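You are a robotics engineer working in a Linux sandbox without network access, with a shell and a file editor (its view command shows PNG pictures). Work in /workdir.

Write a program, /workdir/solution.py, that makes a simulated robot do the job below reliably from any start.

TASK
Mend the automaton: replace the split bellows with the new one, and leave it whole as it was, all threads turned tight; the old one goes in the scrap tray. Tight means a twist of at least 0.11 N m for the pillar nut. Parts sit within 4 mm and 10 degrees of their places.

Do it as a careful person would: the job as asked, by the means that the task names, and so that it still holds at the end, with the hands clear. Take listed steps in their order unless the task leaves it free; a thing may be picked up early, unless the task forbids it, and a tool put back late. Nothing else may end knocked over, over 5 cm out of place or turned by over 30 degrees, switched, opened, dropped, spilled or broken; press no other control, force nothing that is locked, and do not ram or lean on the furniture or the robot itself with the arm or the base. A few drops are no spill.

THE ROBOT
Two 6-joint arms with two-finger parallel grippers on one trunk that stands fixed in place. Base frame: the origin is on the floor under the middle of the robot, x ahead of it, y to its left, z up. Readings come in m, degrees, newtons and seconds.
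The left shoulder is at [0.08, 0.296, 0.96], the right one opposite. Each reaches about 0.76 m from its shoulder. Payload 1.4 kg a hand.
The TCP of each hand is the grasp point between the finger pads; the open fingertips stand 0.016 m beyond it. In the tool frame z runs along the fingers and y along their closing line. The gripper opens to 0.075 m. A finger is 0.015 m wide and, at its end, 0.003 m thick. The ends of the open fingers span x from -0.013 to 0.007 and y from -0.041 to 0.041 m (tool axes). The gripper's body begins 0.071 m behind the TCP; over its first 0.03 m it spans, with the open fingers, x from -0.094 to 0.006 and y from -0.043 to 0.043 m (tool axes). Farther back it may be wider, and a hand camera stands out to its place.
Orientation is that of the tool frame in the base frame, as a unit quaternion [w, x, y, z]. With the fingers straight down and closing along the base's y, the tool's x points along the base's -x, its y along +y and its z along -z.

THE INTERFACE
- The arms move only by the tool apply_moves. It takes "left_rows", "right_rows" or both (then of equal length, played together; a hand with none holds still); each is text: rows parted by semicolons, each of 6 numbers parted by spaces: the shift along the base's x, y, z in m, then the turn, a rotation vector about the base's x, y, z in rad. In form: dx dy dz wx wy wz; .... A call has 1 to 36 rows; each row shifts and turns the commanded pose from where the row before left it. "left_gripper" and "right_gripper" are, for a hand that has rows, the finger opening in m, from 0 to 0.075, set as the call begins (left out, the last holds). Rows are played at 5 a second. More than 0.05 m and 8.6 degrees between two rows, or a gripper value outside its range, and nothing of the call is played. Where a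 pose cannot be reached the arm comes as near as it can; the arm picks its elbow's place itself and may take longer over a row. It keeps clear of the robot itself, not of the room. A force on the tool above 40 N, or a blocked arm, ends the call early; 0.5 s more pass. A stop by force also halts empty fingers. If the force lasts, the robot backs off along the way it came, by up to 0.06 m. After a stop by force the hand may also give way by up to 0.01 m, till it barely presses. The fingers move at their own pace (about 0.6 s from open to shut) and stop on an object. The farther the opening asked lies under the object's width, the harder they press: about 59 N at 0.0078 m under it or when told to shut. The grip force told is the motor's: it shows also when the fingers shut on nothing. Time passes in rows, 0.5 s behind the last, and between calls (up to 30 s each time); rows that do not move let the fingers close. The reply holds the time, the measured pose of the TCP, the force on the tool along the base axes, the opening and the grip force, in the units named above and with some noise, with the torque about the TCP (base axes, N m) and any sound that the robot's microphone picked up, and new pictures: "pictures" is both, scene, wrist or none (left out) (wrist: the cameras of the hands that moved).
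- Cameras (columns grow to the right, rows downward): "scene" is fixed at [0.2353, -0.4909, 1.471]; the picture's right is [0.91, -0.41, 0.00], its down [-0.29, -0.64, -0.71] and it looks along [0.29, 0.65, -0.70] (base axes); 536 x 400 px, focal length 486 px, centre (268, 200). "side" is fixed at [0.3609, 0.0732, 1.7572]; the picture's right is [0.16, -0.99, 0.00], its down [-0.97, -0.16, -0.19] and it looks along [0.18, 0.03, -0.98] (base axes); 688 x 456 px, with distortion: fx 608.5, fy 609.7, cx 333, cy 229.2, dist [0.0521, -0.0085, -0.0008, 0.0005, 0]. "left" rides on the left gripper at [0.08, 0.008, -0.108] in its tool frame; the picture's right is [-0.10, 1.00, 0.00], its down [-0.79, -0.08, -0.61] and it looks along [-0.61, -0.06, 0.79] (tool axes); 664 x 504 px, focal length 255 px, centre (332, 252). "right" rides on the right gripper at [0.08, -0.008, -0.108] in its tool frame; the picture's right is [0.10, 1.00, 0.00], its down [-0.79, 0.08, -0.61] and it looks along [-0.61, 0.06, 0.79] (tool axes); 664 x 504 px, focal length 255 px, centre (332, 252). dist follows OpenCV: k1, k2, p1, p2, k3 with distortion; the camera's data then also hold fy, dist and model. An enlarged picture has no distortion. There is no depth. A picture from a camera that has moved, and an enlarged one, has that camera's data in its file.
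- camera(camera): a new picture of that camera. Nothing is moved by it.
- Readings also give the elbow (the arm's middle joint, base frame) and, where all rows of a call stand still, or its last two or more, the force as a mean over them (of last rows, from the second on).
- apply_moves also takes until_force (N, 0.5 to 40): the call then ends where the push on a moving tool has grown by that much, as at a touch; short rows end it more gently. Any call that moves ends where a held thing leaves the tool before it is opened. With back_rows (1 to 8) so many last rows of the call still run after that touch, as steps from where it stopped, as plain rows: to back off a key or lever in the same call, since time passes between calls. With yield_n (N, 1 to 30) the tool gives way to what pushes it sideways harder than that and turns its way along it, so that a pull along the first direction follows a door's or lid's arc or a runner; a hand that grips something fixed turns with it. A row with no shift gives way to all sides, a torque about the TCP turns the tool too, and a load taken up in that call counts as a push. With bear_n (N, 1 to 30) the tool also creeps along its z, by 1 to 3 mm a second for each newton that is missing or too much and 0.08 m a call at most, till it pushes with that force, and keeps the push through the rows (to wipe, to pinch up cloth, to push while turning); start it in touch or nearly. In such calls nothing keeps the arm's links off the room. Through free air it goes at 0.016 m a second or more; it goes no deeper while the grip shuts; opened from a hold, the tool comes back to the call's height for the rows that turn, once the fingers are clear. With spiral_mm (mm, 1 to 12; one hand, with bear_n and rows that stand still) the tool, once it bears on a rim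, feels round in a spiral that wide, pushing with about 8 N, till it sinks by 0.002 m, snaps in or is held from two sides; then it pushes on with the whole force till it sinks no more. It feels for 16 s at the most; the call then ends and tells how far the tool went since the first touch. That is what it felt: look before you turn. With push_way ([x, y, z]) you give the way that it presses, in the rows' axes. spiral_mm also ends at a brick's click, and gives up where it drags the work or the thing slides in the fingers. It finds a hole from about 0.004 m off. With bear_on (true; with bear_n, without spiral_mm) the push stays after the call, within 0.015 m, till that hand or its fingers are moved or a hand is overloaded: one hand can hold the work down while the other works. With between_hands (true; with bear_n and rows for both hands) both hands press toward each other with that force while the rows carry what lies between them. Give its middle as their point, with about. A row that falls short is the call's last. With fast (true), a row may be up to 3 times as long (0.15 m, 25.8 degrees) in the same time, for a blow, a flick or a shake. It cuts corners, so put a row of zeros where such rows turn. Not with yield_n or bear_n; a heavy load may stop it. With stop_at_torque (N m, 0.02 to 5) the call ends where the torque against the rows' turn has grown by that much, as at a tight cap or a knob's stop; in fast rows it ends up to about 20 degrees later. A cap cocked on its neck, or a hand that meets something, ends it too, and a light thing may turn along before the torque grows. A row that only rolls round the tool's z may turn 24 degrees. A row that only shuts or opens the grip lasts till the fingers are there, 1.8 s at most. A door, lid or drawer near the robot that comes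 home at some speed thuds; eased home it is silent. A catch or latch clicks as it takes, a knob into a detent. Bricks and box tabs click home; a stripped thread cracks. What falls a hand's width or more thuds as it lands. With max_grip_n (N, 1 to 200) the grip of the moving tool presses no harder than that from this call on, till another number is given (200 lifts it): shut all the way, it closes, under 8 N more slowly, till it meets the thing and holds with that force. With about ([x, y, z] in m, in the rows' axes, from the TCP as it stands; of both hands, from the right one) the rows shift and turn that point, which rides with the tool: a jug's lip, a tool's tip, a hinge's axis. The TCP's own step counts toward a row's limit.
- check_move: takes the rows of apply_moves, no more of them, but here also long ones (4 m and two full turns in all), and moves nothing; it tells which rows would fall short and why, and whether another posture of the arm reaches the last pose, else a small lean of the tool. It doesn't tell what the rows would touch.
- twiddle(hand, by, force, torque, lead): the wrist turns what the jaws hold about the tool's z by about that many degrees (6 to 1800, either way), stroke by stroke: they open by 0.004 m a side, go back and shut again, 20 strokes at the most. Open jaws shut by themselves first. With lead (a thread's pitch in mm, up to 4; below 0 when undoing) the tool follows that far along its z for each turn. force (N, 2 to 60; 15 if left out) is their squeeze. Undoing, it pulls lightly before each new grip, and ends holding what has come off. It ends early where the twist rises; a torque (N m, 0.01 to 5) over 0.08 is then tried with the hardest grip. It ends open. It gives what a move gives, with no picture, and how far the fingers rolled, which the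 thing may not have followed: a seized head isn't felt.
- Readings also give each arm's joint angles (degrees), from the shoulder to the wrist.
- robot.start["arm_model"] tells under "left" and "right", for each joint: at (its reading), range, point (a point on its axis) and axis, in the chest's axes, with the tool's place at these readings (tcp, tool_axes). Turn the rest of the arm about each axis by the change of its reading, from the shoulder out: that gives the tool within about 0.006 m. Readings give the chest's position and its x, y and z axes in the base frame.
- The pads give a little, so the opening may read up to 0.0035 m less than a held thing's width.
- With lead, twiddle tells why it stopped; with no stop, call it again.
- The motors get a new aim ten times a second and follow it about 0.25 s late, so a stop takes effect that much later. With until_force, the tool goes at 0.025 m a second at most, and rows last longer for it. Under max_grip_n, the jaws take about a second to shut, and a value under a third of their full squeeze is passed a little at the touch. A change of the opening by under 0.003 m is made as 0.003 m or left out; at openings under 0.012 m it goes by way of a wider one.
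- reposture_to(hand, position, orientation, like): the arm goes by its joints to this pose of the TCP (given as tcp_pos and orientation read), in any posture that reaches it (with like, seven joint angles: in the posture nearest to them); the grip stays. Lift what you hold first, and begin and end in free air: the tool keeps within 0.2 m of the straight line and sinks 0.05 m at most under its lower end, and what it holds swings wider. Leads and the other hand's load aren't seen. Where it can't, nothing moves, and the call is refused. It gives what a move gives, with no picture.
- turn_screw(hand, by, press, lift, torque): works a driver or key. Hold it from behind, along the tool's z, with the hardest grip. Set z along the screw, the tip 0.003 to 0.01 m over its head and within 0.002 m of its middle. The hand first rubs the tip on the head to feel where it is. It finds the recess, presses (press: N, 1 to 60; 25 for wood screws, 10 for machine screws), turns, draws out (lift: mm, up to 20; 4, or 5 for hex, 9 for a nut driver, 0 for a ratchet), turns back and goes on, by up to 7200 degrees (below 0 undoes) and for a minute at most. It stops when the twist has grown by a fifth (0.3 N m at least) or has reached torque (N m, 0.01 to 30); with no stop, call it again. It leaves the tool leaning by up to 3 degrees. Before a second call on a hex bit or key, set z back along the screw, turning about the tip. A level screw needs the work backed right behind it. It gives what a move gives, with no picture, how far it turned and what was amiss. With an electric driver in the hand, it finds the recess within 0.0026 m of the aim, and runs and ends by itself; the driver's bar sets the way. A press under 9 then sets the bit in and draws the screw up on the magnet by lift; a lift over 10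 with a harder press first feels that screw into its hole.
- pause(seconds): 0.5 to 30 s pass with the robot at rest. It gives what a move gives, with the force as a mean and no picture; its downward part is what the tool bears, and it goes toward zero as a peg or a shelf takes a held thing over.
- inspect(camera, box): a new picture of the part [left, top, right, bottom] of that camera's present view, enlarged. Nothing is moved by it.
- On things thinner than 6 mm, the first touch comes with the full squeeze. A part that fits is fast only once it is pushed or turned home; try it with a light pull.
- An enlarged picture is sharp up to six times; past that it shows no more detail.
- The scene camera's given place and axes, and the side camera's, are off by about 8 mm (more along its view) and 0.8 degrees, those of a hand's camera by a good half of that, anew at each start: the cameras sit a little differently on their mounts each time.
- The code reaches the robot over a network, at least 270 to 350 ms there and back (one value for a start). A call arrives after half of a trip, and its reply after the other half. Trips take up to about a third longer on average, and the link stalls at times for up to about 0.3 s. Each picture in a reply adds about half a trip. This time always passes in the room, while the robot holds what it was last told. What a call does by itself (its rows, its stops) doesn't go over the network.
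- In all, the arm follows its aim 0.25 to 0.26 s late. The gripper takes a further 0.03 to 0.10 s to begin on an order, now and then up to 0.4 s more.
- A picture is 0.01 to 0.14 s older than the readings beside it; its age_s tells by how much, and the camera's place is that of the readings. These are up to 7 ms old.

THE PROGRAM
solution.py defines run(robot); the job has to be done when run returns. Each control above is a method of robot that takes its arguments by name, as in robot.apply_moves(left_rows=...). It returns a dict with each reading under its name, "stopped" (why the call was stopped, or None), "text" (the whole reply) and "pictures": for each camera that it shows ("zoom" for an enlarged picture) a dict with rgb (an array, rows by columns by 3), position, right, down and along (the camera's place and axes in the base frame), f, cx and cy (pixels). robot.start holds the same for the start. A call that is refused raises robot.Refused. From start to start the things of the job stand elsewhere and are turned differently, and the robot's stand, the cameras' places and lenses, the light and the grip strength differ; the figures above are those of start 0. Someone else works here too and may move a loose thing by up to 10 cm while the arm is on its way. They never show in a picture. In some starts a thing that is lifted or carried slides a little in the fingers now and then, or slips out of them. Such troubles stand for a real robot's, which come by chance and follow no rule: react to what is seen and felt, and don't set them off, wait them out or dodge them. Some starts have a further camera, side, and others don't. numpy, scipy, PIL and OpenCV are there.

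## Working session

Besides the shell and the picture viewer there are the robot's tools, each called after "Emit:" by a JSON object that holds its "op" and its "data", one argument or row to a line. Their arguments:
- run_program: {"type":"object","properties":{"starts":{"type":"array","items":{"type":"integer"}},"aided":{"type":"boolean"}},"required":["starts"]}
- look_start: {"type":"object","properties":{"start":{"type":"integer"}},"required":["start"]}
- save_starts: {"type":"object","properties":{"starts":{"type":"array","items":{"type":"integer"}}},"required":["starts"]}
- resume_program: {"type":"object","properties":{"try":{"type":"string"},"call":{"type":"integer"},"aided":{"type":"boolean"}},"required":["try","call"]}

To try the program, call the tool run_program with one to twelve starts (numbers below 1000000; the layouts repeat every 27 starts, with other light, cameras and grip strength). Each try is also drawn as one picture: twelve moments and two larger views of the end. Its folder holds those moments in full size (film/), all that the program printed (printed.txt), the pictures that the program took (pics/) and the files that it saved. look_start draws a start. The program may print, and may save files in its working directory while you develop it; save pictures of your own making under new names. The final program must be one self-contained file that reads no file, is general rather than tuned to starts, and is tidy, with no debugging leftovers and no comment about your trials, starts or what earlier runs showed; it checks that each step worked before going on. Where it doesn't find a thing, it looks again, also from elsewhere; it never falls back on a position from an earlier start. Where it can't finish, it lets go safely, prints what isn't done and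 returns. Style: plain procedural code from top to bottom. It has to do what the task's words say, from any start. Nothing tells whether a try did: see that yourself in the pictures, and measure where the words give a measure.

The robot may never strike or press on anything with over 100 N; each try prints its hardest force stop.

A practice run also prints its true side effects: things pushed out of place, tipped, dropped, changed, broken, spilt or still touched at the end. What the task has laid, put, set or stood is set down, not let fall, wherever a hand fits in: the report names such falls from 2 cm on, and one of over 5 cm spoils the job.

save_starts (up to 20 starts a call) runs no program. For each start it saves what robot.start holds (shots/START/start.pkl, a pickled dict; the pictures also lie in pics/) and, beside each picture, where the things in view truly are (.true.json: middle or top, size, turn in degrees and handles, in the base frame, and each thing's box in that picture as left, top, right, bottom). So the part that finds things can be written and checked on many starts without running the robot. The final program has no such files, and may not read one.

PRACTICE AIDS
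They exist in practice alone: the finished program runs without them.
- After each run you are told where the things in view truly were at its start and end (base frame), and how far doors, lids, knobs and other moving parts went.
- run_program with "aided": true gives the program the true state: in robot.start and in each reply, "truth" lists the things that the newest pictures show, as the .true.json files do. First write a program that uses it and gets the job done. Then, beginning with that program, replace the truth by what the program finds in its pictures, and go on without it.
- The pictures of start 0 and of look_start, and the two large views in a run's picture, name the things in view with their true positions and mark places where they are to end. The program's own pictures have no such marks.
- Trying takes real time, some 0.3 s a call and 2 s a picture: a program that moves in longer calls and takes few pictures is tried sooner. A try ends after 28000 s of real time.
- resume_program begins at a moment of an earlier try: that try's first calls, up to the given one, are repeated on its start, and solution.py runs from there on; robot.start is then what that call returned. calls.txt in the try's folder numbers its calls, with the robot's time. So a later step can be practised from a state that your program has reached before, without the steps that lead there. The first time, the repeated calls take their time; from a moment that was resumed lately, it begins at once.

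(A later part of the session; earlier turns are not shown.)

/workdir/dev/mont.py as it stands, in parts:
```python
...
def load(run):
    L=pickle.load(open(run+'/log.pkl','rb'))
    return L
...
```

```bash
cd /workdir && cat src/g_job.py src/e_sight.py
```

```text
# ---------------------------------------------------------------- the job

BENCH = np.array([.46, .05, .74])  # the part of the bench before the robot, where the search begins
ATTEMPTS = 6


def new_job(robot):
    job = dict(robot=robot, things={})
    job['hands'] = {side: new_hand(job, side) for side in ('left', 'right')}
    bed = add_thing(job, 'bed', frame(BENCH), None, [standing(bed_solids(), range(-30, 31, 6))])
    for name, kind, place in (('plate', plate_kind(), (0, 0, PLATE_Z)),
                              ('old bellows', bellows_kind(OLD_FOLDS), (0, BELLOWS_Y, FLOOR_Z)),
                              ('left nut', nut_kind(), (0, PILLAR_Y, NUT_Z)),
                              ('right nut', nut_kind(), (0, -PILLAR_Y, NUT_Z))):
        add_thing(job, name, frame(place), bed, home=frame(place), **kind)
    add_thing(job, 'finch', frame(), job['things']['plate'], [standing(finch_solids(), ())])
    return job


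def calibrate_camera(job, hand):
    """Picture the fingertips before several grounds, on the way out to the side."""
    side, pictures = np.sign(hand['arm']['point'][0][1]), []
    for y, tilt in ((.13, 0), (.22, 0), (.33, 0), (.33, 15), (.22, 15), (.38, -8)):
        travel(job, hand, grasp((.3, side * y, .98), 0, tilt), gap=WIDE_OPEN, rest=1)
        pictures.append(fingertip_picture(job, hand))
        if len(pictures) >= 3 and calibrate(hand, pictures):
            return park(job, hand)
    raise Mishap(f"the {hand['name']} camera doesn't show the fingertips")


def survey(job):
    """Find the automaton, the bare parts of the table round it and the new bellows."""
    left, bed = job['hands']['left'], job['things']['bed']
    calibrate_camera(job, job['hands']['right'])
    calibrate_camera(job, left)
    find(job, left, bed, BENCH)
    sight_bed(job, left, FAR[1:])
    middle = where(bed)[:3, 3]
    x, y = np.meshgrid(np.arange(.25, middle[0] + .15, .005), middle[1] + np.arange(-.25, .35, .005))
    job.update(cells=np.dstack([x, y, 0 * x + middle[2]]), bare=np.zeros(x.shape, bool))
    for _ in lookouts(job, left, middle + (0, .05, 0), 4):
        if sight_bed(job, left, FAR):
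            scan_table(job, left)
    new = add_thing(job, 'new bellows', frame(), None, home=job['things']['old bellows']['home'],
                    **bellows_kind(NEW_FOLDS))
    find(job, left, new, middle + (0, .05, 0))


def look_again(job, hand, thing):
    """After a mishap: lift the hand clear and find out where the bed and the thing are."""
    bed = job['things']['bed']
    table = where(bed)[2, 3]
    below = upright(np.r_[where(thing)[:2, 3], table], yaw_of(where(thing)))
    if thing['parent'] is hand and not holds(hand, thing):
        put(thing, below)
    held = thing['parent'] is hand
    if not held:
        set_fingers(job, hand, thing['opening'])
    draw_back(job, hand, np.clip(table + .15 - hand['pose'][2, 3], 0, .03 if held else .1))
    on_bed = thing['parent'] is bed or (stands(thing) and norm(below[:2, 3] - seats(job, thing)[0][:2, 3]) < .03)
    if thing['name'] == 'plate' and on_bed and not held:
        for _ in lookouts(job, hand, where(bed)[:3, 3], 3):
            if spot_plate_on_bed(job, hand):
                break
    find_bed(job, hand)
    if held:
        return
    seen = None
    if on_bed:
        put(thing, where(thing) if thing['parent'] is bed else seats(job, thing)[0], bed)
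        seen = sight_seated(job, hand, thing)
    if seen is None:
        put(thing, below)
        find(job, hand, thing, below[:3, 3])
    else:
        put(thing, seen, bed)
    if thing['name'] == 'plate':
        check_finch(job, hand, thing)


def lay_down(job, hand, thing, near, poses, swings=(0,)):
    """Set a held thing down near a place, on a spot that is seen to be bare."""
    goal = choose_goal(job, hand, thing, bare_spots(job, thing, near, poses), swings)
    for _ in range(4):
        say('SPOT', mm(inv(where(job['things']['bed'])) @ goal))  #dev
        go(job, hand, raised(goal, .04) @ inv(thing['pose']))
        sight_bed(job, hand, FAR[:1])
        sight_load(job, hand, thing)
        scan_table(job, hand)
        spots = bare_spots(job, thing, near, poses)
        if any(np.allclose(spot, goal) for spot in spots):
            return set_down(job, hand, thing, goal)
        goal = choose_goal(job, hand, thing, spots, swings)
    raise Mishap(f"there is no room for the {thing['name']}")


def lay_aside(job, hand, thing):
    """Stand a part on the bare table, unless it is there already."""
    if thing['parent'] is None:
        return
    if thing['parent'] is not hand:
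        threaded = on_stud(job, thing) and (thing.pop('stuck', False) or rise_of(thing) < THREAD - PITCH)
        (unscrew if threaded else pick)(job, hand, thing)
    lay_down(job, hand, thing, where(thing)[:3, 3],
             [(.001 * abs(yaw), upright((0, 0, 0), yaw_of(where(thing)) + yaw)) for yaw in (0, -30, 30, -60, 60)])
    locate(job, hand, thing)


def righting(job, hand, thing):
    """Where and how to lay a held thing down as nearly upright as the hand can lean.

    It is laid before the bed and crosswise to the arm, where the hand can also lean
    the other way, to take it for a further turn.
    """
    front = where(job['things']['bed']) @ frame((-.13, 0, 0))
    height, tilt = max(((grasp((0, 0, 0), 0, tilt) @ thing['pose'])[2, :3] @ thing['axis'], tilt) for tilt in LOW_TILTS)
    poses = [grasp((0, 0, 0), bearing(hand, front) + yaw, tilt) @ thing['pose'] for yaw in (-90, -65, 65, 90)]
    say('TURN to tilt', tilt, 'lean %.0f' % np.degrees(np.arccos(height * .9999)))  #dev
    return (front[:3, 3], [(0, grounded(thing['solids'], pose)) for pose in poses],
            (0,) if height > .9 else (0, np.sign(tilt) * np.ptp(LOW_TILTS)))


def at_hand(job, hand, thing):
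    """Whether a part stands upright on the table where a hand can take it to its place."""
    return thing['parent'] is None and stands(thing) and choose_hold(job, hand, thing, seats(job, thing)) is not None


def handy_hand(job, thing):
    """The nearer hand, unless only the other can get at a thing."""
    hands = sorted(job['hands'].values(), key=lambda hand: norm(from_shoulder(hand, where(thing))))
    return next((hand for hand in hands if choose_hold(job, hand, thing) is not None), hands[0])


def fetch(job, hand, thing):
    """Stand a stray part upright before the bed, in as many grips as that takes."""
    for _ in range(5):
        if at_hand(job, job['hands']['left'], thing):
            return
        if thing['parent'] is not hand:
            pick(job, hand, thing)
        lay_down(job, hand, thing, *righting(job, hand, thing))
        find(job, hand, thing, where(thing)[:3, 3])
    raise Mishap(f"the {thing['name']} won't stand up")


def scrap(job, hand, thing):
    """Put the old bellows in the tray."""
    middle = where(job['things']['bed'])[:3, 3]
    if 'tray' not in job['things']:
        add_thing(job, 'tray', frame(), None, [standing(tray_solids(), range(0, 180, 10))], faint=FAINT_RIM)
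    tray, insides = job['things']['tray'], [upright((0, 0, .004), yaw) for yaw in ANY_YAW]
    if thing['parent'] is not hand:
        if not any(sight_bed(job, hand, FAR[1:]) for _ in lookouts(job, hand, middle - (0, .05, 0))):
            raise Mishap('the bed is not where it was')
        find(job, hand, tray, middle - (0, .27, 0))
        pick(job, hand, thing, [where(tray) @ pose for pose in insides])
    goals = handiest(hand, thing, [where(tray) @ pose for pose in insides])
    inside = inv(where(tray)) @ choose_goal(job, hand, thing, goals)
    go(job, hand, raised(where(tray) @ inside, .045) @ inv(thing['pose']))
    if not sight_loose(job, hand, tray, FAR):
        find(job, hand, tray, where(tray)[:3, 3])
    go(job, hand, raised(where(tray) @ inside, .04) @ inv(thing['pose']))
    sight_load(job, hand, thing)
    set_down(job, hand, thing, where(tray) @ inside)
    sight_loose(job, hand, thing)
    if (np.abs(inv(where(tray)) @ where(thing))[:3, 3] > (.045, .03, .018)).any():
        raise Mishap('the old bellows is not in the tray')


def bring(job, hand, thing):
    """Take a part from the table to its place; one that is held or sits askew is gripped anew."""
    lay_aside(job, hand, thing)
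    if not at_hand(job, hand, thing):
        persist(job, handy_hand(job, thing), fetch, thing)
        make_way(job, hand)
    pick(job, hand, thing, seats(job, thing))
    seat(job, hand, thing)


def put_in(job, hand, thing):
    """Put the new bellows or the plate in its place."""
    if thing['parent'] is job['things']['bed'] and lies_right(job, hand, thing):
        return
    bring(job, hand, thing)
    if not lies_right(job, hand, thing):
        raise Mishap(f"the {thing['name']} doesn't sit right")


def screw_on(job, hand, nut):
    """Set a nut on its stud, run it down and tighten it."""
    if not on_stud(job, nut):
        bring(job, hand, nut)
    begin_strokes(job, hand, nut)
    run_down(job, hand, nut)
    tighten(job, hand, nut)
    if not lies_right(job, hand, nut):
        raise Mishap(f"the {nut['name']} doesn't sit right")


def persist(job, hand, step, thing):
    """Do a step, and after a mishap look again and take it up from where things are."""
    for attempt in range(ATTEMPTS):
        try:
            job['tag'] = step.__name__  #dev
            say('=====', step.__name__, thing['name'], hand['reply']['time_s'])  #dev
            make_way(job, hand)
            if attempt:
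                look_again(job, hand, thing)
            return step(job, hand, thing)
        except Mishap as mishap:
            say('MISHAP', mishap)  #dev
            tr(job, hand, thing)  #dev
            if attempt == ATTEMPTS - 1:
                raise Impasse(mishap)
            print(f'Trying again: {mishap}.')


def clear_hand(job, hand):
    """Stand what the hand still holds on the table, and take the hand away."""
    thing = load_of(job, hand)
    try:
        if thing and holds(hand, thing):
            lay_aside(job, hand, thing)
    except Mishap as mishap:
        print(f'While letting go: {mishap}.')
    try:
        if thing and thing['parent'] is hand:
            if holds(hand, thing):
                sink(job, hand, raised(hand['pose'], where(job['things']['bed'])[2, 3] - where(thing)[2, 3]))
            release(job, hand, thing)
        if hand['gap'] < .03:
            set_fingers(job, hand, .035)
        park(job, hand)
    except Mishap as mishap:
        print(f'While drawing back: {mishap}.')


STEPS = (('left', lay_aside, 'left nut', 'take off the left nut'),
         ('left', lay_aside, 'right nut', 'take off the right nut'),
         ('left', lay_aside, 'plate', 'lift off the top plate'),
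         ('right', scrap, 'old bellows', 'put the split bellows in the tray'),
         ('left', put_in, 'new bellows', 'put in the new bellows'),
         ('left', put_in, 'plate', 'put back the top plate'),
         ('left', screw_on, 'left nut', 'screw on the left nut'),
         ('left', screw_on, 'right nut', 'screw on the right nut'),
         ('left', check_finch, 'plate', 'see the finch in its place'))


def run(robot):
    job, done = new_job(robot), 0
    try:
        survey(job)
        for side, step, name, _ in STEPS:
            checkpoint(job, done)  #dev
            persist(job, job['hands'][side], step, job['things'][name])
            done += 1
        print('The bellows is changed and both nuts are tight.')
    except (Mishap, Impasse, robot.Refused) as mishap:
        say('GAVE UP', mishap)  #dev
        print(f'Stopped: {mishap}. Not done: ' + '; '.join(step[3] for step in STEPS[done:]) + '.')
    for hand in job['hands'].values():
        clear_hand(job, hand)
# ---------------------------------------------------------------- looking with a hand's camera

GOOD_FIT = .72
SURE_FIT = .82
ON_TABLE = (.01, .01, .006, .04, .04, .2)
ASKEW = (.008, .3)
WHOLE_VIEW = corners(9, 9, (1,))
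NEAR = (.005, .015)
FAR = (.012, .025, .05)


def eye(hand):
    return hand['pose'] @ inv(hand['mount'])


def zoom(job, hand, points):
    """An enlarged picture round some points that are given in the camera's frame."""
    whole = 2 * np.array([hand['lens']['cx'], hand['lens']['cy']])
    spots = np.clip(pixels(hand['lens'], points), 0, whole)
    low, high = spots.min(0), spots.max(0)
    size = whole * np.clip(((high - low + 16) / whole).max(), 1 / 6, 1)
    corner = np.clip((low + high - size) / 2, 0, whole - size)
    reply = job['robot'].inspect(camera=hand['name'], box=[int(v) for v in np.r_[corner, corner + size]])
    keep_picture(job, hand, reply)  #dev
    return reply['pictures']['zoom']


def fingertip_picture(job, hand):
    return zoom(job, hand, apply(hand['mount'], corners(.018, .058, (.002, .028), (.006, 0))))


def calibrate(hand, pictures):
    """Find the camera's true place on the hand from the two fingertips; True if they agree.

    The fingers are dark and stay where they are from picture to picture, so the
    brightest value of each pixel leaves them on a clean ground.
    """
    light = np.max([cv2.GaussianBlur(p['rgb'].mean(2).astype(np.float32), (0, 0), .7) for p in pictures], 0)
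    mount, half = hand['mount'], hand['gap'] / 2 + .00185
    offsets = np.arange(-.02, .02, .0001)
    tips = []
    for y in (-half, half):
        grid = apply(mount, (.006, y, .016) + offsets[None, :, None] * (0, 1, 0)
                     - (offsets[:, None, None] + .003) * (.8, 0, .6))
        patch = sample(light, pixels(pictures[0], grid))
        level = (np.percentile(patch[-15:], 10) + np.percentile(patch[:120], 25)) / 2
        labels = cv2.connectedComponents((patch < level).astype(np.uint8))[1]
        if not labels[-1].any():
            return False
        rows, columns = np.nonzero(labels == np.bincount(labels[-1][labels[-1] > 0]).argmax())
        tips.append(grid[rows.min(), int(round(columns[rows < rows.min() + 5].mean()))])
    span = (tips[1] - tips[0]) @ mount[:3, :3]
    say('tips', span * 1000)  #dev
    if norm(span[::2]) > .002 or abs(span[1] / (2 * half) - 1) > .25:
        return False
    hand['mount'] = mount.copy()
    hand['mount'][:3, 3] = np.mean(tips, 0) * 2 * half / norm(span) - mount[:3, :3] @ (.006, 0, .016)
    say('mount', mm(inv(mount) @ hand['mount']))  #dev
    return True


def in_view(job, hand, things):
    """The solids of these things and of the hand itself, in the camera's frame."""
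    return solids_of(things, eye(hand)) + placed(hand_solids(hand['gap']), hand['mount'])


def measure(job, hand, thing, spread, reach, least):
    """Fit a thing to a new picture: the share of its edges that are found, and its pose.

    `spread` is how well its place and its turn are known, `reach` how far off it is
    looked for, and `least` how many points of its edges have to be in view.
    """
    solids = solids_of(with_riders(job, thing), where(thing))
    others = in_view(job, hand, all_but(job, thing))
    prior = inv(eye(hand)) @ where(thing)
    spread = np.repeat(spread, 6 // len(spread))
    extent = points_of([body for body in solids if body['colour']])
    spacing = norm(np.ptp(extent, axis=0)) / 100
    stages = np.array([2.2, 1.4, .7, .4]) * max(spacing, .001)
    if spread[3] > .2:
        stages = np.r_[.005, .0035, .0035, stages]
    picture = zoom(job, hand, apply(prior, extent + np.sign(extent - extent.mean(0)) * (reach + .001)))
    pose, quality = fit(picture, solids, others, prior, spread, prior, stages, spacing, least)
    if 0 <= quality < .95:
        start = slide(picture, solids, others, prior, spread, reach, 2 * spacing)
        other = fit(picture, solids, others, prior, spread, start, stages, spacing, least)
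        if other[1] > quality + .02:
            pose, quality = other
    note_fit(job, hand, thing, picture, solids, others, prior, pose, quality, reach)  #dev
    return quality + thing.get('faint', 0), eye(hand) @ pose


def look_at(job, hand, thing, spread, reaches, least=80, if_hidden=None, gate=GOOD_FIT):
    """A thing's pose as seen now, or None; `if_hidden` where too little of it is in view."""
    for reach in reaches:
        quality, pose = measure(job, hand, thing, spread, reach, least)
        if quality > gate:
            return pose
    return if_hidden if quality < 0 else None


def sight_bed(job, hand, reaches=NEAR):
    """Learn the hand's true pose from the bed, or the bed's new place if it was moved.

    A held plate hides the pillars, and the flat base alone tells little about its roll.
    """
    bed = job['things']['bed']
    roll = .004 if job['things']['plate']['parent'] is hand else .1
    seen = look_at(job, hand, bed, (.02, .02, .02, .1, roll, .1), reaches, 150)
    if seen is None:
        return False
    from_bed = inv(seen) @ hand['pose']
    nearest = frame(np.clip(from_bed[:3, 3], (-.055, -.085, 0), (.055, .085, .08)))
    lever = hand['pose'][:3, 3] - (seen @ nearest)[:3, 3]
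    surprise = np.abs(difference(where(bed) @ nearest, seen @ nearest))
    limit = (.012 if len(hand['marks']) > 3 else .04) + .04 * norm(lever)
    if surprise[2] > limit:
        return False
    if norm(surprise[:2]) > limit or surprise[5] > 7 * limit:
        seen = levelled(seen, hand['pose'][:3, 3])
        put(bed, raised(seen, where(bed)[2, 3] - seen[2, 3]))
        say('BED MOVED', mm(where(bed)))  #dev
    add_mark(hand, where(bed) @ from_bed, lever)
    return True


def sight_loose(job, hand, thing, reaches=NEAR):
    """Learn where a thing stands on the table."""
    seen = look_at(job, hand, thing, ON_TABLE, reaches)
    if seen is not None:
        put(thing, levelled(seen, hand['pose'][:3, 3]))
    return seen is not None


def locate(job, hand, thing, reaches=NEAR):
    if rides_on(thing, job['things']['bed']):
        if not sight_bed(job, hand, reaches):
            raise Mishap('the bed is not where it was')
    elif not sight_loose(job, hand, thing, reaches):
        raise Mishap(f"the {thing['name']} is not where it was")


def table_picture(job, hand, points, known):
    """A picture round some points in the camera's frame, and its tones where no known thing shows."""
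    picture = zoom(job, hand, points)
    return picture, unexplained(picture, in_view(job, hand, known))


def scan_table(job, hand):
    """Note which of the table's cells in view are bare."""
    picture, image = table_picture(job, hand, WHOLE_VIEW, job['things'].values())
    bare = likeness(sample(image, pixels(picture, apply(inv(eye(hand)), job['cells']))), TABLE)
    job['bare'] = np.where(np.isnan(bare), job['bare'], bare > .25)
    LOG[-1]['bare'] = job['bare']  #dev


def in_sight(job, hand, pose, points, others):
    """Which of some points, given in the frame of a pose, the camera sees past other things."""
    points = apply(inv(eye(hand)) @ pose, points)
    middle = np.array([hand['lens']['cx'], hand['lens']['cy']])
    inside = (np.abs(pixels(hand['lens'], points) - middle) < middle).all(1)
    return inside & (cast(in_view(job, hand, others), points / points[:, 2:])[0] > points[:, 2])


def recognise(job, hand, thing, guess):
    """Look closely at a pose on the table; True if the thing stands or lies about there in plain view."""
    others, place = all_but(job, thing), guess[:3, 3]
    guesses = [guess] if len(thing['stances']) == 1 else []
    size = norm(np.ptp(points_of(thing['solids']), axis=0)) / 2 + .02
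    picture, image = table_picture(job, hand, apply(inv(eye(hand)), place + corners(size, size, (0, .03))), others)
    best, known = SURE_FIT, dict(thing)
    for stance in thing['stances']:
        for pose in comb(picture, image, eye(hand), stance, [place], .03)[:1] + guesses:
            if in_sight(job, hand, pose, edge_points(stance['solids'], .004), others).mean() > .8:
                thing.update(stance, pose=pose, parent=None)
                quality, seen = measure(job, hand, thing, ON_TABLE if hand['marks'] else (.02, .1), .015, 200)
                if quality > best:
                    best, known = quality, dict(thing, pose=levelled(seen, hand['pose'][:3, 3]))
    thing.update(known)
    return best > SURE_FIT


def spot(job, hand, thing, centre, reach):
    """Search the table round a place for a thing, as far as it is in view."""
    picture, image = table_picture(job, hand, WHOLE_VIEW, all_but(job, thing))
    marks = np.arange(-reach, reach + .01, .1)
    places = [centre + (x, y, 0) for x in marks for y in marks if .15 < centre[0] + x < .85]
    tried = []
    for stance in thing['stances']:
        for pose in comb(picture, image, eye(hand), stance, places, .1)[:3]:
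            if all(norm(pose[:3, 3] - place) > .02 for place in tried):
                if recognise(job, hand, thing, pose):
                    return True
                tried.append(pose[:3, 3])
    return False


def spot_on_bed(job, hand, thing):
    """Search the bed's floor and the plate's top for a thing that has fallen there."""
    bed, plate, others = job['things']['bed'], job['things']['plate'], all_but(job, thing)
    picture = zoom(job, hand, apply(inv(eye(hand)) @ where(bed), corners(.06, .09, (.02, .08))))
    solids, faces, matches = solids_of(others, where(bed)), [(FLOOR_Z, .052, .082)], []
    if plate['parent'] is bed:
        faces.append((NUT_Z, .023, .072))
    for height, half_x, half_y in faces:
        places = np.array([(x, y, 0) for x in np.arange(-half_x, half_x, .0012)
                           for y in np.arange(-half_y, half_y, .0012)])
        middles = places + (0, 0, height + .011)
        places = places[(distance_to(solids, middles) > .008) & in_sight(job, hand, where(bed), middles, others)]
        matches += [(*rummage(picture, eye(hand), stance, raised(where(bed), height), places[side]), stance)
                    for stance in thing['stances'] for side in (places[:, 1] < 0, places[:, 1] >= 0) if side.any()]
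    best, known = 0, dict(thing)
    for score, pose, stance in sorted(matches, key=lambda match: -match[0])[:7]:
        say('   rummage %.2f' % score, stance['axis'].round(1), mm(inv(where(bed)) @ pose).round())  #dev
        if score > .22 and in_sight(job, hand, pose, edge_points(stance['solids'], .004), others).mean() > .6:
            thing.update(stance)
            put(thing, pose, bed)
            quality, seen = measure(job, hand, thing, (.003, .1), .003, 120)
            if quality > SURE_FIT and score * quality > best:
                best, known = score * quality, dict(thing, pose=inv(where(bed)) @ seen)
    thing.update(known)
    return best > 0


def spot_plate_on_bed(job, hand):
    """Look for the plate where it may have fallen back: in its place, or perched on the studs.

    While the bed is sighted, a blank box stands in for the plate and hides all that it might.
    """
    bed, plate = job['things']['bed'], job['things']['plate']
    best, known = SURE_FIT, dict(plate)
    plate.update(solids=[box(.033, .08, (-.004, .035), None)], pose=plate['home'], parent=bed)
    if sight_bed(job, hand, FAR):
        for share, roll in ((0, 0), (.5, 0), (1, 0), (1, -.3), (1, .3), (1, -.6), (1, .6)):
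            pose = raised(plate['home'], share * plate['entry']) @ frame(turn=(0, roll, 0))
            plate.update(plate['stances'][0], pose=pose)
            quality, seen = measure(job, hand, plate, ASKEW, .01, 200)
            if quality > best:
                best, known = quality, dict(plate, pose=inv(where(bed)) @ seen)
    plate.update(known)
    return best > SURE_FIT


def sees_finch(job, hand):
    """Whether the finch's red head shows where it belongs, over the plate."""
    head = inv(eye(hand)) @ where(job['things']['plate']) @ frame(FINCH_HEAD)
    picture = zoom(job, hand, apply(head, corners(.012, .012, (-.012, .012))))
    spots = pixels(picture, apply(head, corners(.003, .003, (0, .004))))
    say('  finch', sample(tones(picture), spots[None])[0, :, 0], in_picture(picture, spots).all())  #dev
    return (in_picture(picture, spots) & (sample(tones(picture), spots[None])[0, :, 0] > .8)).any()
```

```bash
cd /workdir && grep -n "STOP\|stopped\|STEP\|===" runs/034_start108/log.txt | head -40; cat dev/hooks.py; cat dev/e17.py
```

```text
35:===== lay_aside left nut 65.9
170:===== lay_aside right nut 422.8
406:===== lay_aside plate 1028.5
409:STOP None ["left hand out of reach, approached as far as the arm can: row 6 (row 6: the arm can't take that pose from this posture; short by 0.02 m and 0.0 degrees)"]
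410:MISHAP the left arm was stopped on its way
411:===== lay_aside plate 1047.5
412:STOP None ["left hand out of reach, approached as far as the arm can: row 1 (row 1: the arm can't take that pose from this posture; short by 0.005 m and 0.0 degrees)"]
414:STOP None ["left hand out of reach, approached as far as the arm can: row 1 (row 1: the arm can't take that pose from this posture; short by 0.005 m and 0.0 degrees)"]
415:MISHAP the left arm was stopped on its way
416:===== lay_aside plate 1051.0
418:STOP None ["left hand out of reach, approached as far as the arm can: row 1 (row 1: the arm can't take that pose from this posture; short by 0.004 m and 0.0 degrees)"]
419:MISHAP the left arm was stopped on its way
420:===== lay_aside plate 1055.5
422:STOP None ["left hand out of reach, approached as far as the arm can: row 1 (row 1: the arm can't take that pose from this posture; short by 0.004 m and 0.0 degrees)"]
423:MISHAP the left arm was stopped on its way
424:===== lay_aside plate 1059.6
425:STOP None ["left hand out of reach, approached as far as the arm can: row 1 (row 1: the arm can't take that pose from this posture; short by 0.005 m and 0.0 degrees)"]
427:STOP None ["left hand out of reach, approached as far as the arm can: row 1 (row 1: the arm can't take that pose from this posture; short by 0.006 m and 0.0 degrees)"]
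428:MISHAP the left arm was stopped on its way
429:===== lay_aside plate 1063.9
430:STOP None ["left hand out of reach, approached as far as the arm can: row 1 (row 1: the arm can't take that pose from this posture; short by 0.005 m and 0.0 degrees)"]
474:===== scrap old bellows 7.3
517:===== put_in new bellows 1143.9
522:STOP None ["left hand out of reach, approached as far as the arm can: row 18 (row 18: the arm can't take that pose from this posture; short by 0.008 m and 0.0 degrees)"]
535:STOP None ["left hand out of reach, approached as far as the arm can: row 2 (row 2: the arm can't take that pose from this posture; short by 0.014 m and 1.0 degrees)"]
536:MISHAP the left arm was stopped on its way
537:===== put_in new bellows 1272.5
538:STOP None ["left hand out of reach, approached as far as the arm can: row 1 (row 1: the arm can't take that pose from this posture; short by 0.005 m and 0.0 degrees)"]
539:MISHAP the left arm was stopped on its way
540:===== put_in new bellows 1273.6
541:STOP None ["left hand out of reach, approached as far as the arm can: row 2 (row 2: the arm can't take that pose from this posture; short by 0.009 m and 0.0 degrees)"]
546:STOP None ["left hand out of reach, approached as far as the arm can: row 1 (row 1: the arm can't take that pose from this posture; short by 0.008 m and 1.0 degrees)"]
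547:MISHAP the left arm was stopped on its way
548:===== put_in new bellows 1278.0
549:STOP None ["left hand out of reach, approached as far as the arm can: row 1 (row 1: the arm can't take that pose from this posture; short by 0.005 m and 0.0 degrees)"]
550:MISHAP the left arm was stopped on its way
551:===== put_in new bellows 1279.1
552:STOP None ["left hand out of reach, approached as far as the arm can: row 1 (row 1: the arm can't take that pose from this posture; short by 0.005 m and 0.0 degrees)"]
553:MISHAP the left arm was stopped on its way
554:===== put_in new bellows 1280.2
# ---- development hooks
import pickle, base64, zlib, time
np.set_printoptions(precision=2, suppress=True, linewidth=200)
LOG = []
def say(*a):
    with open('log.txt', 'a') as f: print(*a, file=f)
def mm(T): return np.r_[T[:3, 3] * 1000, np.degrees(turn_of(T))]
def md(e): return np.r_[e[:3] * 1000, np.degrees(e[3:])]
def keep_picture(job, hand, reply):
    p = reply['pictures']['zoom']
    LOG.append(dict(tag=job.get('tag', ''), jpg=cv2.imencode('.jpg', p['rgb'][:, :, ::-1], [1, 93])[1], pic={k: p[k] for k in ('f', 'cx', 'cy')},
        truth=reply.get('truth'), side=hand['name'], true=hand['pose'], mount=hand['mount'], gap=hand['gap'], read=hand['reading'], q=hand['joints'],
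        things={n: (where(t), t['parent'] and t['parent']['name'], next((i for i, s in enumerate(t['stances']) if s['solids'] is t['solids']), 0)) for n, t in job['things'].items()}))
def note_fit(job, hand, thing, picture, solids, others, prior, pose, quality, reach):
    LOG[-1].update(thing=thing['name'], prior=prior, pose=pose, quality=quality, tag=LOG[-1]['tag'] + ' ' + thing['name'] + ' %.2f' % quality,
        spots=expected_edges(picture, solids, pose, others, .0007)[1].astype(np.float32))
    d = difference(eye(hand) @ prior, eye(hand) @ pose)
    if thing['name'] == 'bed': d = difference(hand['pose'], where(thing) @ inv(pose) @ hand['mount'])
    say('  #%d look %s %s q %.2f reach %g' % (len(LOG) - 1, hand['name'][0], thing['name'], quality, reach), md(d).round(1))
def state(job, hand, tag, thing=None):
    r = hand['reply']; n = hand['name']; B = inv(where(job['things']['bed'])); T = B @ hand['pose'] @ PINCH
    thing = thing or load_of(job, hand)
    say(' %-6s' % tag, 't', r['time_s'], 'pinch', (T[:3, 3] * 1000).round(1), 'yaw %.0f' % yaw_of(T), 'lag', md(difference(hand['reading'], hand['command']))[:3].round(1), 'F', r[n + '_force'], 'Tz', r[n + '_torque'][2], 'gap', hand['gap'],
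        ('thing %s' % mm(B @ where(thing)).round(1)) if thing else '', [l for l in r['text'].split('\n') if 'sound' in l or 'heard' in l] or '')
TRUE = {'left nut': 'pillar nut', 'right nut': 'pillar nut', 'plate': 'top plate', 'old bellows': 'split bellows', 'new bellows': 'new bellows', 'bed': 'movement bed'}
def tr(job, hand, thing):
    T = LOG[-1]['truth'] if LOG else None
    if T: say('    TR', [(t['name'][:9], t['centre'], t['yaw'], t['tilt']) for t in T if 'centre' in t and t['name'] in (TRUE.get(thing['name']), 'movement bed')])
def true_thing(job, n):
    t = [t for t in job['robot'].start['truth'] if t['name'] == n and 'centre' in t][0]
    return upright(np.r_[t['centre'][:2], .74], t['yaw'] + 90)
class Counter:
    def __init__(s, robot): s._r = robot; s.n = 0
    def __getattr__(s, k):
        v = getattr(s._r, k)
        if k in ('start', 'Refused'): return v
        def f(**kw):
            s.n += 1
            return v(**kw)
        return f
def checkpoint(job, number):
    job['done'] = number + len(ALL_STEPS) - len(STEPS); name = str(job['done'])
    r = job.pop('robot'); pickle.dump(job, open('ck_%s.pkl' % name, 'wb')); job['robot'] = r
    say('CHECKPOINT', name, 'call', r.n, 'wall', round(time.time() - T0)); pickle.dump(LOG, open('log.pkl', 'wb'))
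def restore(robot):
    job = pickle.loads(zlib.decompress(base64.b64decode(STATE))); job['robot'] = robot
    for t in job['things'].values():
        n = t['name']; k = next(i for i, s in enumerate(t['stances']) if s['solids'] is t['solids']) if 'stances' in t and not stands(t) else 0
        t.update(nut_kind() if 'nut' in n else plate_kind() if n == 'plate' else bellows_kind(NEW_FOLDS if 'new' in n else OLD_FOLDS) if 'bellows' in n else
                 dict(stances=[standing(globals()[n + '_solids'](), dict(bed=range(-30, 31, 6), tray=range(0, 180, 10), finch=())[n])]))
        t.update(t['stances'][k])
    for hand in job['hands'].values():
        old = hand['reading']; take_reply(hand, robot.start)
        if norm(difference(old, hand['reading'])[:3]) > .002: hand['command'] = hand['reading']
    if 'on_restore' in globals(): on_restore(job)
    return job
def juggle(job, hand, thing):
    while thing.get('juggled', 0) < JUGGLE:
        if thing['parent'] is None: pick(job, hand, thing)
        lay_aside(job, hand, thing); thing['juggled'] = thing.get('juggled', 0) + 1
JUGGLE = globals().get('JUGGLE', 0)
if JUGGLE: STEPS = STEPS[:1] + (('left', juggle, 'left nut', 'j'),) + STEPS[1:4] + (('left', juggle, 'new bellows', 'j'),) + STEPS[4:5] + (('left', juggle, 'plate', 'j'),) + STEPS[5:]
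ALL_STEPS = STEPS
if 'STATE' in globals():
    new_job = restore; survey = lambda job: None
    STEPS = globals().get('ONLY') or STEPS[pickle.loads(zlib.decompress(base64.b64decode(STATE)))['done']:]
_run = run
def run(robot):
    global T0; T0 = time.time()
    try: _run(Counter(robot))
    except Exception:
        import traceback; say(traceback.format_exc()); raise
    finally: pickle.dump(LOG, open('log.pkl', 'wb')); say('END wall', round(time.time() - T0))

# ---- log every swing
def log_swing(job, hand, nut, end, tag):
    off = (inv(where(nut) @ on_nut(nut, end) @ PINCH @ inv(grasp((0, 0, 0), 0, nut['tilt']) @ PINCH)) @ hand['pose'] @ PINCH)[:3, 3] * 1000
    say('   SW', nut['name'][0], tag, 'yaw %.0f' % end, 'off', off.round(1), 'F', hand['force'], 'Tz', hand['torque'][2], 'gap', hand['gap'], 'rise %.2f' % (rise_of(nut) * 1000), 't', hand['reply']['time_s'])
_swing, _swing_open = swing, swing_open
def swing(job, hand, nut, end, gap, force, twist):
    free = _swing(job, hand, nut, end, gap, force, twist)
    log_swing(job, hand, nut, end, 'open' if gap else 'shut')
    return free
def swing_open(job, hand, nut, end):
    _swing_open(job, hand, nut, end)
    log_swing(job, hand, nut, end, 'settled')
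```

```bash
cd /workdir && sed -n '395,435p;515,570p' runs/034_start108/log.txt | cut -c1-250; cat runs/034_start108/printed.txt; ls runs/034_start108; cat dev/lg.py
```

```text
 sink   t 1016.7 pinch [ -21.3 -152.    17.6] yaw -35 lag [-4.  -1.6 -3.8] F [8.9, -6.7, -1.6] Tz -0.05 gap 0.0222 thing [ -23.2 -150.6    8.    -0.    -0.5    0.1] 
 sink   t 1017.7 pinch [ -22.5 -152.8   14.8] yaw -35 lag [-3.2 -0.9 -3. ] F [-0.3, -0.5, 0.7] Tz -0.01 gap 0.0222 thing [ -24.4 -151.3    5.2    0.    -0.4   -0.1] 
 sink   t 1018.8 pinch [ -22.3 -152.7   15. ] yaw -35 lag [-3.3 -0.9 -5.3] F [3.5, -2.1, -0.8] Tz 0.0 gap 0.0222 thing [ -24.2 -151.3    5.4    0.    -0.3   -0.1] 
 sink   t 1019.8 pinch [ -22.  -153.1   14.2] yaw -35 lag [-3.6 -0.4 -6.5] F [1.6, -0.8, 0.0] Tz 0.02 gap 0.0222 thing [ -23.9 -151.6    4.6    0.    -0.3   -0. ] 
 sink   t 1020.8 pinch [ -22.3 -151.6   10.7] yaw -35 lag [-3.5 -1.5 -4.8] F [7.1, -5.5, -1.2] Tz 0.01 gap 0.0222 thing [ -24.2 -150.2    1.1   -0.2    0.1    0. ] 
 sink   t 1021.9 pinch [ -22.9 -154.4    9.6] yaw -35 lag [-2.9  0.9 -5.9] F [-10.8, 7.9, 2.0] Tz -0.05 gap 0.0222 thing [ -24.9 -153.    -0.    -0.2    0.2   -0.2] 
 sink   t 1023.0 pinch [ -21.6 -153.5    9.6] yaw -35 lag [-3.8  0.7 -7.9] F [-0.7, -0.2, 0.2] Tz 0.0 gap 0.0222 thing [ -23.6 -152.1    0.    -0.2    0.1   -0.1] 
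 sink   t 1024.0 pinch [ -21.4 -153.3    9.3] yaw -35 lag [-4.4  0.9 -9.6] F [2.0, -1.1, 2.0] Tz -0.02 gap 0.0222 thing [ -23.3 -151.9   -0.3   -0.3    0.1    0. ] 
 open   t 1026.7 pinch [ -17.4 -154.8   13.5] yaw -35 lag [-3.6  1.3 -5.5] F [-3.3, 1.5, 0.1] Tz 0.02 gap 0.0324 thing [ -20.1 -152.8    3.9   -0.1    0.1    0.1] 
  #66 look l right nut q 0.99 reach 0.005 [-0.5  0.5 -1.9  0.4  0.   0.5]
CHECKPOINT 2 call 566 wall 2114
===== lay_aside plate 1028.5
HOLD plate yaw 88 tilt 20 ease 1
  go height 0.155
STOP None ["left hand out of reach, approached as far as the arm can: row 6 (row 6: the arm can't take that pose from this posture; short by 0.02 m and 0.0 degrees)"]
MISHAP the left arm was stopped on its way
===== lay_aside plate 1047.5
STOP None ["left hand out of reach, approached as far as the arm can: row 1 (row 1: the arm can't take that pose from this posture; short by 0.005 m and 0.0 degrees)"]
  go height 0.035
STOP None ["left hand out of reach, approached as far as the arm can: row 1 (row 1: the arm can't take that pose from this posture; short by 0.005 m and 0.0 degrees)"]
MISHAP the left arm was stopped on its way
===== lay_aside plate 1051.0
  go height 0.035
STOP None ["left hand out of reach, approached as far as the arm can: row 1 (row 1: the arm can't take that pose from this posture; short by 0.004 m and 0.0 degrees)"]
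MISHAP the left arm was stopped on its way
===== lay_aside plate 1055.5
  go height 0.035
STOP None ["left hand out of reach, approached as far as the arm can: row 1 (row 1: the arm can't take that pose from this posture; short by 0.004 m and 0.0 degrees)"]
MISHAP the left arm was stopped on its way
===== lay_aside plate 1059.6
STOP None ["left hand out of reach, approached as far as the arm can: row 1 (row 1: the arm can't take that pose from this posture; short by 0.005 m and 0.0 degrees)"]
  go height 0.035
STOP None ["left hand out of reach, approached as far as the arm can: row 1 (row 1: the arm can't take that pose from this posture; short by 0.006 m and 0.0 degrees)"]
MISHAP the left arm was stopped on its way
===== lay_aside plate 1063.9
STOP None ["left hand out of reach, approached as far as the arm can: row 1 (row 1: the arm can't take that pose from this posture; short by 0.005 m and 0.0 degrees)"]
  go height 0.035
  #67 look l bed q 0.97 reach 0.012 [-0.4 -0.3 -0.4  0.2  0.  -0.1]
  #68 look l plate q 0.98 reach 0.01 [-0.7  0.5  0.7  0.1  0.2  0.2]
  #69 look l plate q 0.98 reach 0.01 [-0.7  0.5 -8.   0.2  0.2  0.2]
  #70 look l plate q 0.98 reach 0.01 [ -0.7   0.5 -16.7   0.1   0.2   0.2]
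  #98 look r old bellows q 0.94 reach 0.005 [-0.2  0.1  0.8  0.2  0.   0.2]
CHECKPOINT 4 call 684 wall 2369
===== put_in new bellows 1143.9
  go height 0.080
HOLD new bellows yaw 7 tilt 30 ease 1
HOLD new bellows yaw 7 tilt 30 ease 1
  go height 0.035
STOP None ["left hand out of reach, approached as far as the arm can: row 18 (row 18: the arm can't take that pose from this posture; short by 0.008 m and 0.0 degrees)"]
  #99 look l bed q -1.00 reach 0.012 [ 1.3 -2.  -1.8  0.4 -0.7  0.7]
  #100 look l new bellows q 0.99 reach 0.012 [-1.5  1.2  8.7  0.4 -1.4 -0.7]
  #101 look l new bellows q 0.98 reach 0.005 [ 5.   0.4  0.4  0.3 -1.6  0.2]
  #102 look l new bellows q 0.98 reach 0.005 [ 5.1  1.4 -4.   0.1 -1.3  0.5]
 round  t 1259.7 pinch [108.1  35.7  45.9] yaw 9 lag [-8.8  7.8 -6. ] F [-1.6, -0.4, 2.8] Tz -0.01 gap 0.0215 thing [106.9  36.    0.3  -0.    0.   39. ] 
 closed t 1260.9 pinch [108.6  36.3  46.3] yaw 9 lag [-9.3  7.2 -6.4] F [-1.6, 0.2, 1.3] Tz 0.01 gap 0.0055 thing [106.9  36.    0.3  -0.    0.   39. ] 
 lift   t 1262.8 pinch [105.5  37.4  46.6] yaw 9 lag [-6.4  6.2  1.1] F [-3.6, 1.1, -0.5] Tz 0.01 gap 0.0055 thing [103.2  37.2   0.6   0.4   0.7  38.9] 
 lift   t 1264.9 pinch [108.   36.4  60.7] yaw 9 lag [-5.7  6.   2.5] F [2.3, -0.9, 0.8] Tz 0.01 gap 0.0055 thing [105.8  36.4  14.7   0.5   0.4  39. ] 
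 lift   t 1266.7 pinch [107.4  37.   66.2] yaw 9 lag [-4.6  5.3  6.6] F [2.7, -1.0, -0.1] Tz 0.01 gap 0.0055 thing [105.3  36.7  20.2   0.1   0.4  38.9] 
 lift   t 1268.8 pinch [109.3  36.2  79.8] yaw 9 lag [-5.2  5.4  5. ] F [6.0, -2.7, 0.1] Tz 0.0 gap 0.0055 thing [107.6  35.8  33.8  -0.1  -0.1  39.3] 
  #103 look l new bellows q 0.97 reach 0.002 [ 0.9 -0.4  1.5 -0.4 -2.   0.1]
  go height 0.095
STOP None ["left hand out of reach, approached as far as the arm can: row 2 (row 2: the arm can't take that pose from this posture; short by 0.014 m and 1.0 degrees)"]
MISHAP the left arm was stopped on its way
===== put_in new bellows 1272.5
STOP None ["left hand out of reach, approached as far as the arm can: row 1 (row 1: the arm can't take that pose from this posture; short by 0.005 m and 0.0 degrees)"]
MISHAP the left arm was stopped on its way
===== put_in new bellows 1273.6
STOP None ["left hand out of reach, approached as far as the arm can: row 2 (row 2: the arm can't take that pose from this posture; short by 0.009 m and 0.0 degrees)"]
  #104 look l bed q -1.00 reach 0.012 [ 0. -0.  0. -0.  0.  0.]
  #105 look l bed q -1.00 reach 0.025 [ 0. -0.  0. -0.  0.  0.]
  #106 look l bed q -1.00 reach 0.05 [ 0. -0.  0. -0.  0.  0.]
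  go height 0.035
STOP None ["left hand out of reach, approached as far as the arm can: row 1 (row 1: the arm can't take that pose from this posture; short by 0.008 m and 1.0 degrees)"]
MISHAP the left arm was stopped on its way
===== put_in new bellows 1278.0
STOP None ["left hand out of reach, approached as far as the arm can: row 1 (row 1: the arm can't take that pose from this posture; short by 0.005 m and 0.0 degrees)"]
MISHAP the left arm was stopped on its way
===== put_in new bellows 1279.1
STOP None ["left hand out of reach, approached as far as the arm can: row 1 (row 1: the arm can't take that pose from this posture; short by 0.005 m and 0.0 degrees)"]
MISHAP the left arm was stopped on its way
===== put_in new bellows 1280.2
STOP None ["left hand out of reach, approached as far as the arm can: row 3 (row 3: the arm can't take that pose from this posture; short by 0.009 m and 1.0 degrees)"]
  #107 look l bed q 1.00 reach 0.012 [ 1.2 -2.6 -1.3  0.6 -1.1  0.7]
SPOT [ 85.24 133.26  -0.01  -0.     0.    40.07]
  go height 0.035
STOP None ["left hand out of reach, approached as far as the arm can: row 1 (row 1: the arm can't take that pose from this posture; short by 0.007 m and 1.0 degrees)"]
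MISHAP the left arm was stopped on its way
GAVE UP the left arm was stopped on its way
SPOT [ 85.24 133.26  -0.01  -0.     0.    40.11]
  go height 0.035
STOP None ["left hand out of reach, approached as far as the arm can: row 1 (row 1: the arm can't take that pose from this posture; short by 0.008 m and 1.0 degrees)"]
 sink   t 1286.8 pinch [ 94.5  30.1 116.7] yaw 10 lag [-5.   5.8  5.6] F [8.8, -2.0, -0.4] Tz -0.02 gap 0.0055 thing [92.6 30.6 72.3  0.9 -0.9 40. ] 
 sink   t 1287.8 pinch [ 94.2  29.9 116.1] yaw 10 lag [-4.6  6.2  4.4] F [-4.8, 1.5, -1.1] Tz -0.04 gap 0.0055 thing [92.3 30.4 71.6  0.9 -0.9 40. ] 
 sink   t 1288.8 pinch [ 95.7  29.6 117.5] yaw 10 lag [-5.7  6.6  1. ] F [-3.1, 2.1, -0.5] Tz 0.0 gap 0.0055 thing [94.1 29.9 73.   0.6 -1.2 40. ] 
 sink   t 1290.0 pinch [ 98.   29.7 117.3] yaw 10 lag [-7.7  6.8 -1. ] F [-7.1, 1.8, 0.4] Tz -0.03 gap 0.0055 thing [96.5 30.2 72.8  0.7 -1.5 40.1] 
STOP None ["left hand out of reach, approached as far as the arm can: row 2 (row 2: the arm can't take that pose from this posture; short by 0.005 m and 0.0 degrees)"]
 open   t 1292.6 pinch [ 99.5  28.4 116. ] yaw 10 lag [-8.   6.7 -1.7] F [0.0, 0.0, -0.1] Tz 0.01 gap 0.0215 thing [97.7 28.8 70.8  0.8 -1.5 40.1] 
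Trying again: the left arm was stopped on its way.
Trying again: the left arm was stopped on its way.
Trying again: the left arm was stopped on its way.
Trying again: the left arm was stopped on its way.
Trying again: the left arm was stopped on its way.
Trying again: the left arm was stopped on its way.
Trying again: the left arm was stopped on its way.
Trying again: the left arm was stopped on its way.
Trying again: the left arm was stopped on its way.
Trying again: the left arm was stopped on its way.
Stopped: the left arm was stopped on its way. Not done: put in the new bellows; put back the top plate; screw on the left nut; screw on the right nut; see the finch in its place.
While letting go: the left arm was stopped on its way.
While drawing back: the left arm was stopped on its way.
calls.txt
ck_0.pkl
ck_1.pkl
ck_2.pkl
ck_3.pkl
ck_4.pkl
film
film.png
log.pkl
log.txt
pics
printed.txt
solution.py
"""lg.py RUN from_regex [n] [skip_regex]: compact log view"""
import sys,re
L=open(sys.argv[1]+'/log.txt').read().split('\n'); n=int(sys.argv[3]) if len(sys.argv)>3 else 60
i=next(k for k,l in enumerate(L) if re.search(sys.argv[2],l)); out=0
for l in L[i:]:
    if len(sys.argv)>4 and re.search(sys.argv[4],l): continue
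    l=re.sub(r'np.float64|[\'",]','',l); l=re.sub(r'\s+',' ',l); l=re.sub(r'\[ ','[',l); l=re.sub(r'\. |\.\]',lambda m:m.group(0)[1],l); l=l.replace(' reach 0 ',' ').replace('look ','').replace('0.','.') if 0 else l.replace(' reach 0 ',' ').replace('look ','')
    print(l[:210]); out+=1
    if out>=n: break
```

```bash
cd /workdir && for s in 113 115 116 117 119 120 122 123 124 136 138; do echo "--- $s"; grep -n "STOP None\|MISHAP\|GAVE" runs/034_start$s/log.txt | cut -c1-220; done; python3 - <<'E'
import pickle
s=pickle.load(open('/workdir/shots/0/start.pkl','rb'))
print(s['arm_model']['left'])
E
```

```text
--- 113
--- 115
--- 116
--- 117
--- 119
547:MISHAP the left nut is not where it was
--- 120
--- 122
558:MISHAP the plate has slipped out of the fingers
677:MISHAP the plate can't be found
803:MISHAP the plate can't be found
920:MISHAP the plate can't be found
1040:MISHAP the plate can't be found
1158:MISHAP the plate can't be found
1159:GAVE UP the plate can't be found
--- 123
--- 124
344:STOP None ["left hand out of reach, approached as far as the arm can: row 9 (row 9: the arm can't take that pose from this posture; short by 0.003 m and 0.0 degrees)"]
345:MISHAP the left arm was stopped on its way
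527:MISHAP the plate has slipped out of the fingers
--- 136
--- 138
180:MISHAP the left nut has slipped out of the fingers
372:MISHAP the right nut can't be turned
404:MISHAP the right nut can't be turned
418:MISHAP the right nut is stuck
{'at': [12.37, 8.37, 0.01, 95.66, 76.79, 89.49, 12.37], 'range': [[-148.0, 173.0], [-88.0, 118.0], [0.0, 0.0], [2.0, 175.0], [-88.0, 88.0], [2.0, 178.0], [-118.0, 118.0]], 'point': [[0.06, 0.3, -0.0409], [0.0795, 0.2957, 0.0], [0.0795, 0.2957, 0.0], [0.1171, 0.2875, 0.2612], [0.3634, 0.2334, 0.26], [0.401, 0.2252, 0.1855], [0.3619, 0.2335, 0.1507]], 'axis': [[0.0, 0.0, -1.0], [0.2143, 0.9768, 0.0], [0.0, 0.0, 0.0], [0.2143, 0.9768, 0.0], [0.2143, 0.9768, 0.0], [0.9767, -0.2142, -0.0142], [0.0158, 0.0057, 0.9999]], 'slides': [False, False, False, False, False, False, False], 'tcp': [0.3158, 0.2327, 0.0204], 'tool_axes': [[-0.9999, 0.0001, 0.0158], [0.0, 1.0, -0.0057], [-0.0158, -0.0057, -0.9999]]}
```

```bash
cd /workdir && python3 - <<'E'
import pickle, numpy as np
np.set_printoptions(precision=2, suppress=True, linewidth=200)
L=pickle.load(open('runs/034_start108/log.pkl','rb'))
for i in list(range(64,70))+list(range(98,len(L))):
    l=L[i]; print(i,l['tag'],l['side'],l['q'],(l['read'][:3,3]*1000).round(0), (l['true'][:3,3]*1000).round(0))
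E
sed -n '560,580p;684,730p' runs/034_start108/calls.txt | cut -c1-260
```

```text
64 lay_aside right nut 0.99 left [35.9 69.6 35.8 57.1 93.4 -2.3] [512. -13. 803.] [514. -12. 797.]
65 lay_aside left [35.9 69.6 35.8 57.1 93.4 -2.3] [512. -13. 803.] [514. -12. 797.]
66 lay_aside right nut 0.99 left [36.2 71.4 32.9 57.4 94.1 -1.9] [517. -18. 800.] [518. -17. 794.]
67 lay_aside bed 0.97 left [ 25.8  27.   74.   62.9 102.9  23.2] [447. 135. 965.] [452. 134. 965.]
68 lay_aside plate 0.98 left [ 25.8  27.   74.   62.9 102.9  23.2] [447. 135. 965.] [452. 134. 965.]
69 lay_aside plate 0.98 left [ 25.8  27.   74.   62.9 102.9  23.2] [447. 135. 965.] [452. 134. 965.]
98 scrap old bellows 0.94 right [ 22.   26.6 118.2  -5.4  90.4   3.4] [ 478. -130.  820.] [ 476. -132.  818.]
99 put_in bed -1.00 left [ 15.8  72.3  17.1  65.5 105.9  19.2] [626. 172. 870.] [637. 169. 867.]
100 put_in new bellows 0.99 left [ 15.8  72.3  17.1  65.5 105.9  19.2] [626. 172. 870.] [637. 169. 867.]
101 put_in new bellows 0.98 left [ 16.2  73.5  26.8  54.6 106.1  18.8] [634. 167. 817.] [644. 164. 814.]
102 put_in new bellows 0.98 left [ 15.8  68.   42.3  43.7 105.3  18.7] [629. 170. 798.] [638. 168. 796.]
103 put_in new bellows 0.97 left [ 15.4  70.2  31.2  52.3 105.2  18.9] [635. 172. 828.] [645. 170. 826.]
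104 put_in bed -1.00 left [ 15.5  73.4  18.3  62.5 105.7  18.9] [633. 174. 856.] [644. 170. 853.]
105 put_in bed -1.00 left [ 15.5  73.4  18.3  62.5 105.7  18.9] [633. 174. 856.] [644. 170. 853.]
106 put_in bed -1.00 left [ 15.5  73.4  18.3  62.5 105.7  18.9] [633. 174. 856.] [644. 170. 853.]
107 put_in bed 1.00 left [ 16.3  72.2  16.5  67.2 106.2  19.8] [620. 170. 872.] [632. 167. 869.]
560 1021.9 s apply_moves
561 1023.0 s apply_moves
562 1024.0 s apply_moves
563 1025.5 s apply_moves
564 1026.7 s apply_moves
565 1028.5 s apply_moves
566 1028.8 s inspect
567 1047.5 s apply_moves
568 1048.5 s apply_moves
569 1049.6 s apply_moves
570 1051.0 s apply_moves
571 1052.3 s apply_moves
572 1053.6 s apply_moves
573 1055.5 s apply_moves
574 1056.9 s apply_moves
575 1058.2 s apply_moves
576 1059.6 s apply_moves
577 1061.0 s apply_moves
578 1062.1 s apply_moves
579 1063.9 s apply_moves
580 1065.2 s apply_moves
684 1230.0 s inspect
685 1236.2 s apply_moves
686 1242.3 s apply_moves
687 1242.6 s inspect
688 1243.2 s inspect
689 1245.5 s apply_moves
690 1245.8 s inspect
691 1247.2 s apply_moves
692 1248.3 s apply_moves
693 1249.3 s apply_moves
694 1250.4 s apply_moves
695 1251.4 s apply_moves
696 1252.8 s apply_moves
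697 1253.1 s inspect
698 1254.5 s apply_moves
699 1255.6 s apply_moves
700 1256.6 s apply_moves
701 1257.6 s apply_moves
702 1258.7 s apply_moves
703 1259.7 s apply_moves
704 1260.9 s apply_moves
705 1262.8 s apply_moves
706 1264.9 s apply_moves
707 1266.7 s apply_moves
708 1268.8 s apply_moves
709 1269.1 s inspect
710 1272.5 s apply_moves
711 1273.6 s apply_moves
712 1275.1 s apply_moves
713 1275.4 s inspect
714 1275.9 s inspect
715 1276.4 s inspect
716 1278.0 s apply_moves
717 1279.1 s apply_moves
718 1280.2 s apply_moves
719 1281.8 s apply_moves
720 1282.2 s inspect
721 1284.1 s apply_moves
722 1285.6 s apply_moves
723 1286.8 s apply_moves
724 1287.8 s apply_moves
725 1288.8 s apply_moves
726 1290.0 s apply_moves
727 1291.2 s apply_moves
728 1292.6 s apply_moves
729 1293.8 s apply_moves
730 1298.0 s apply_moves
```

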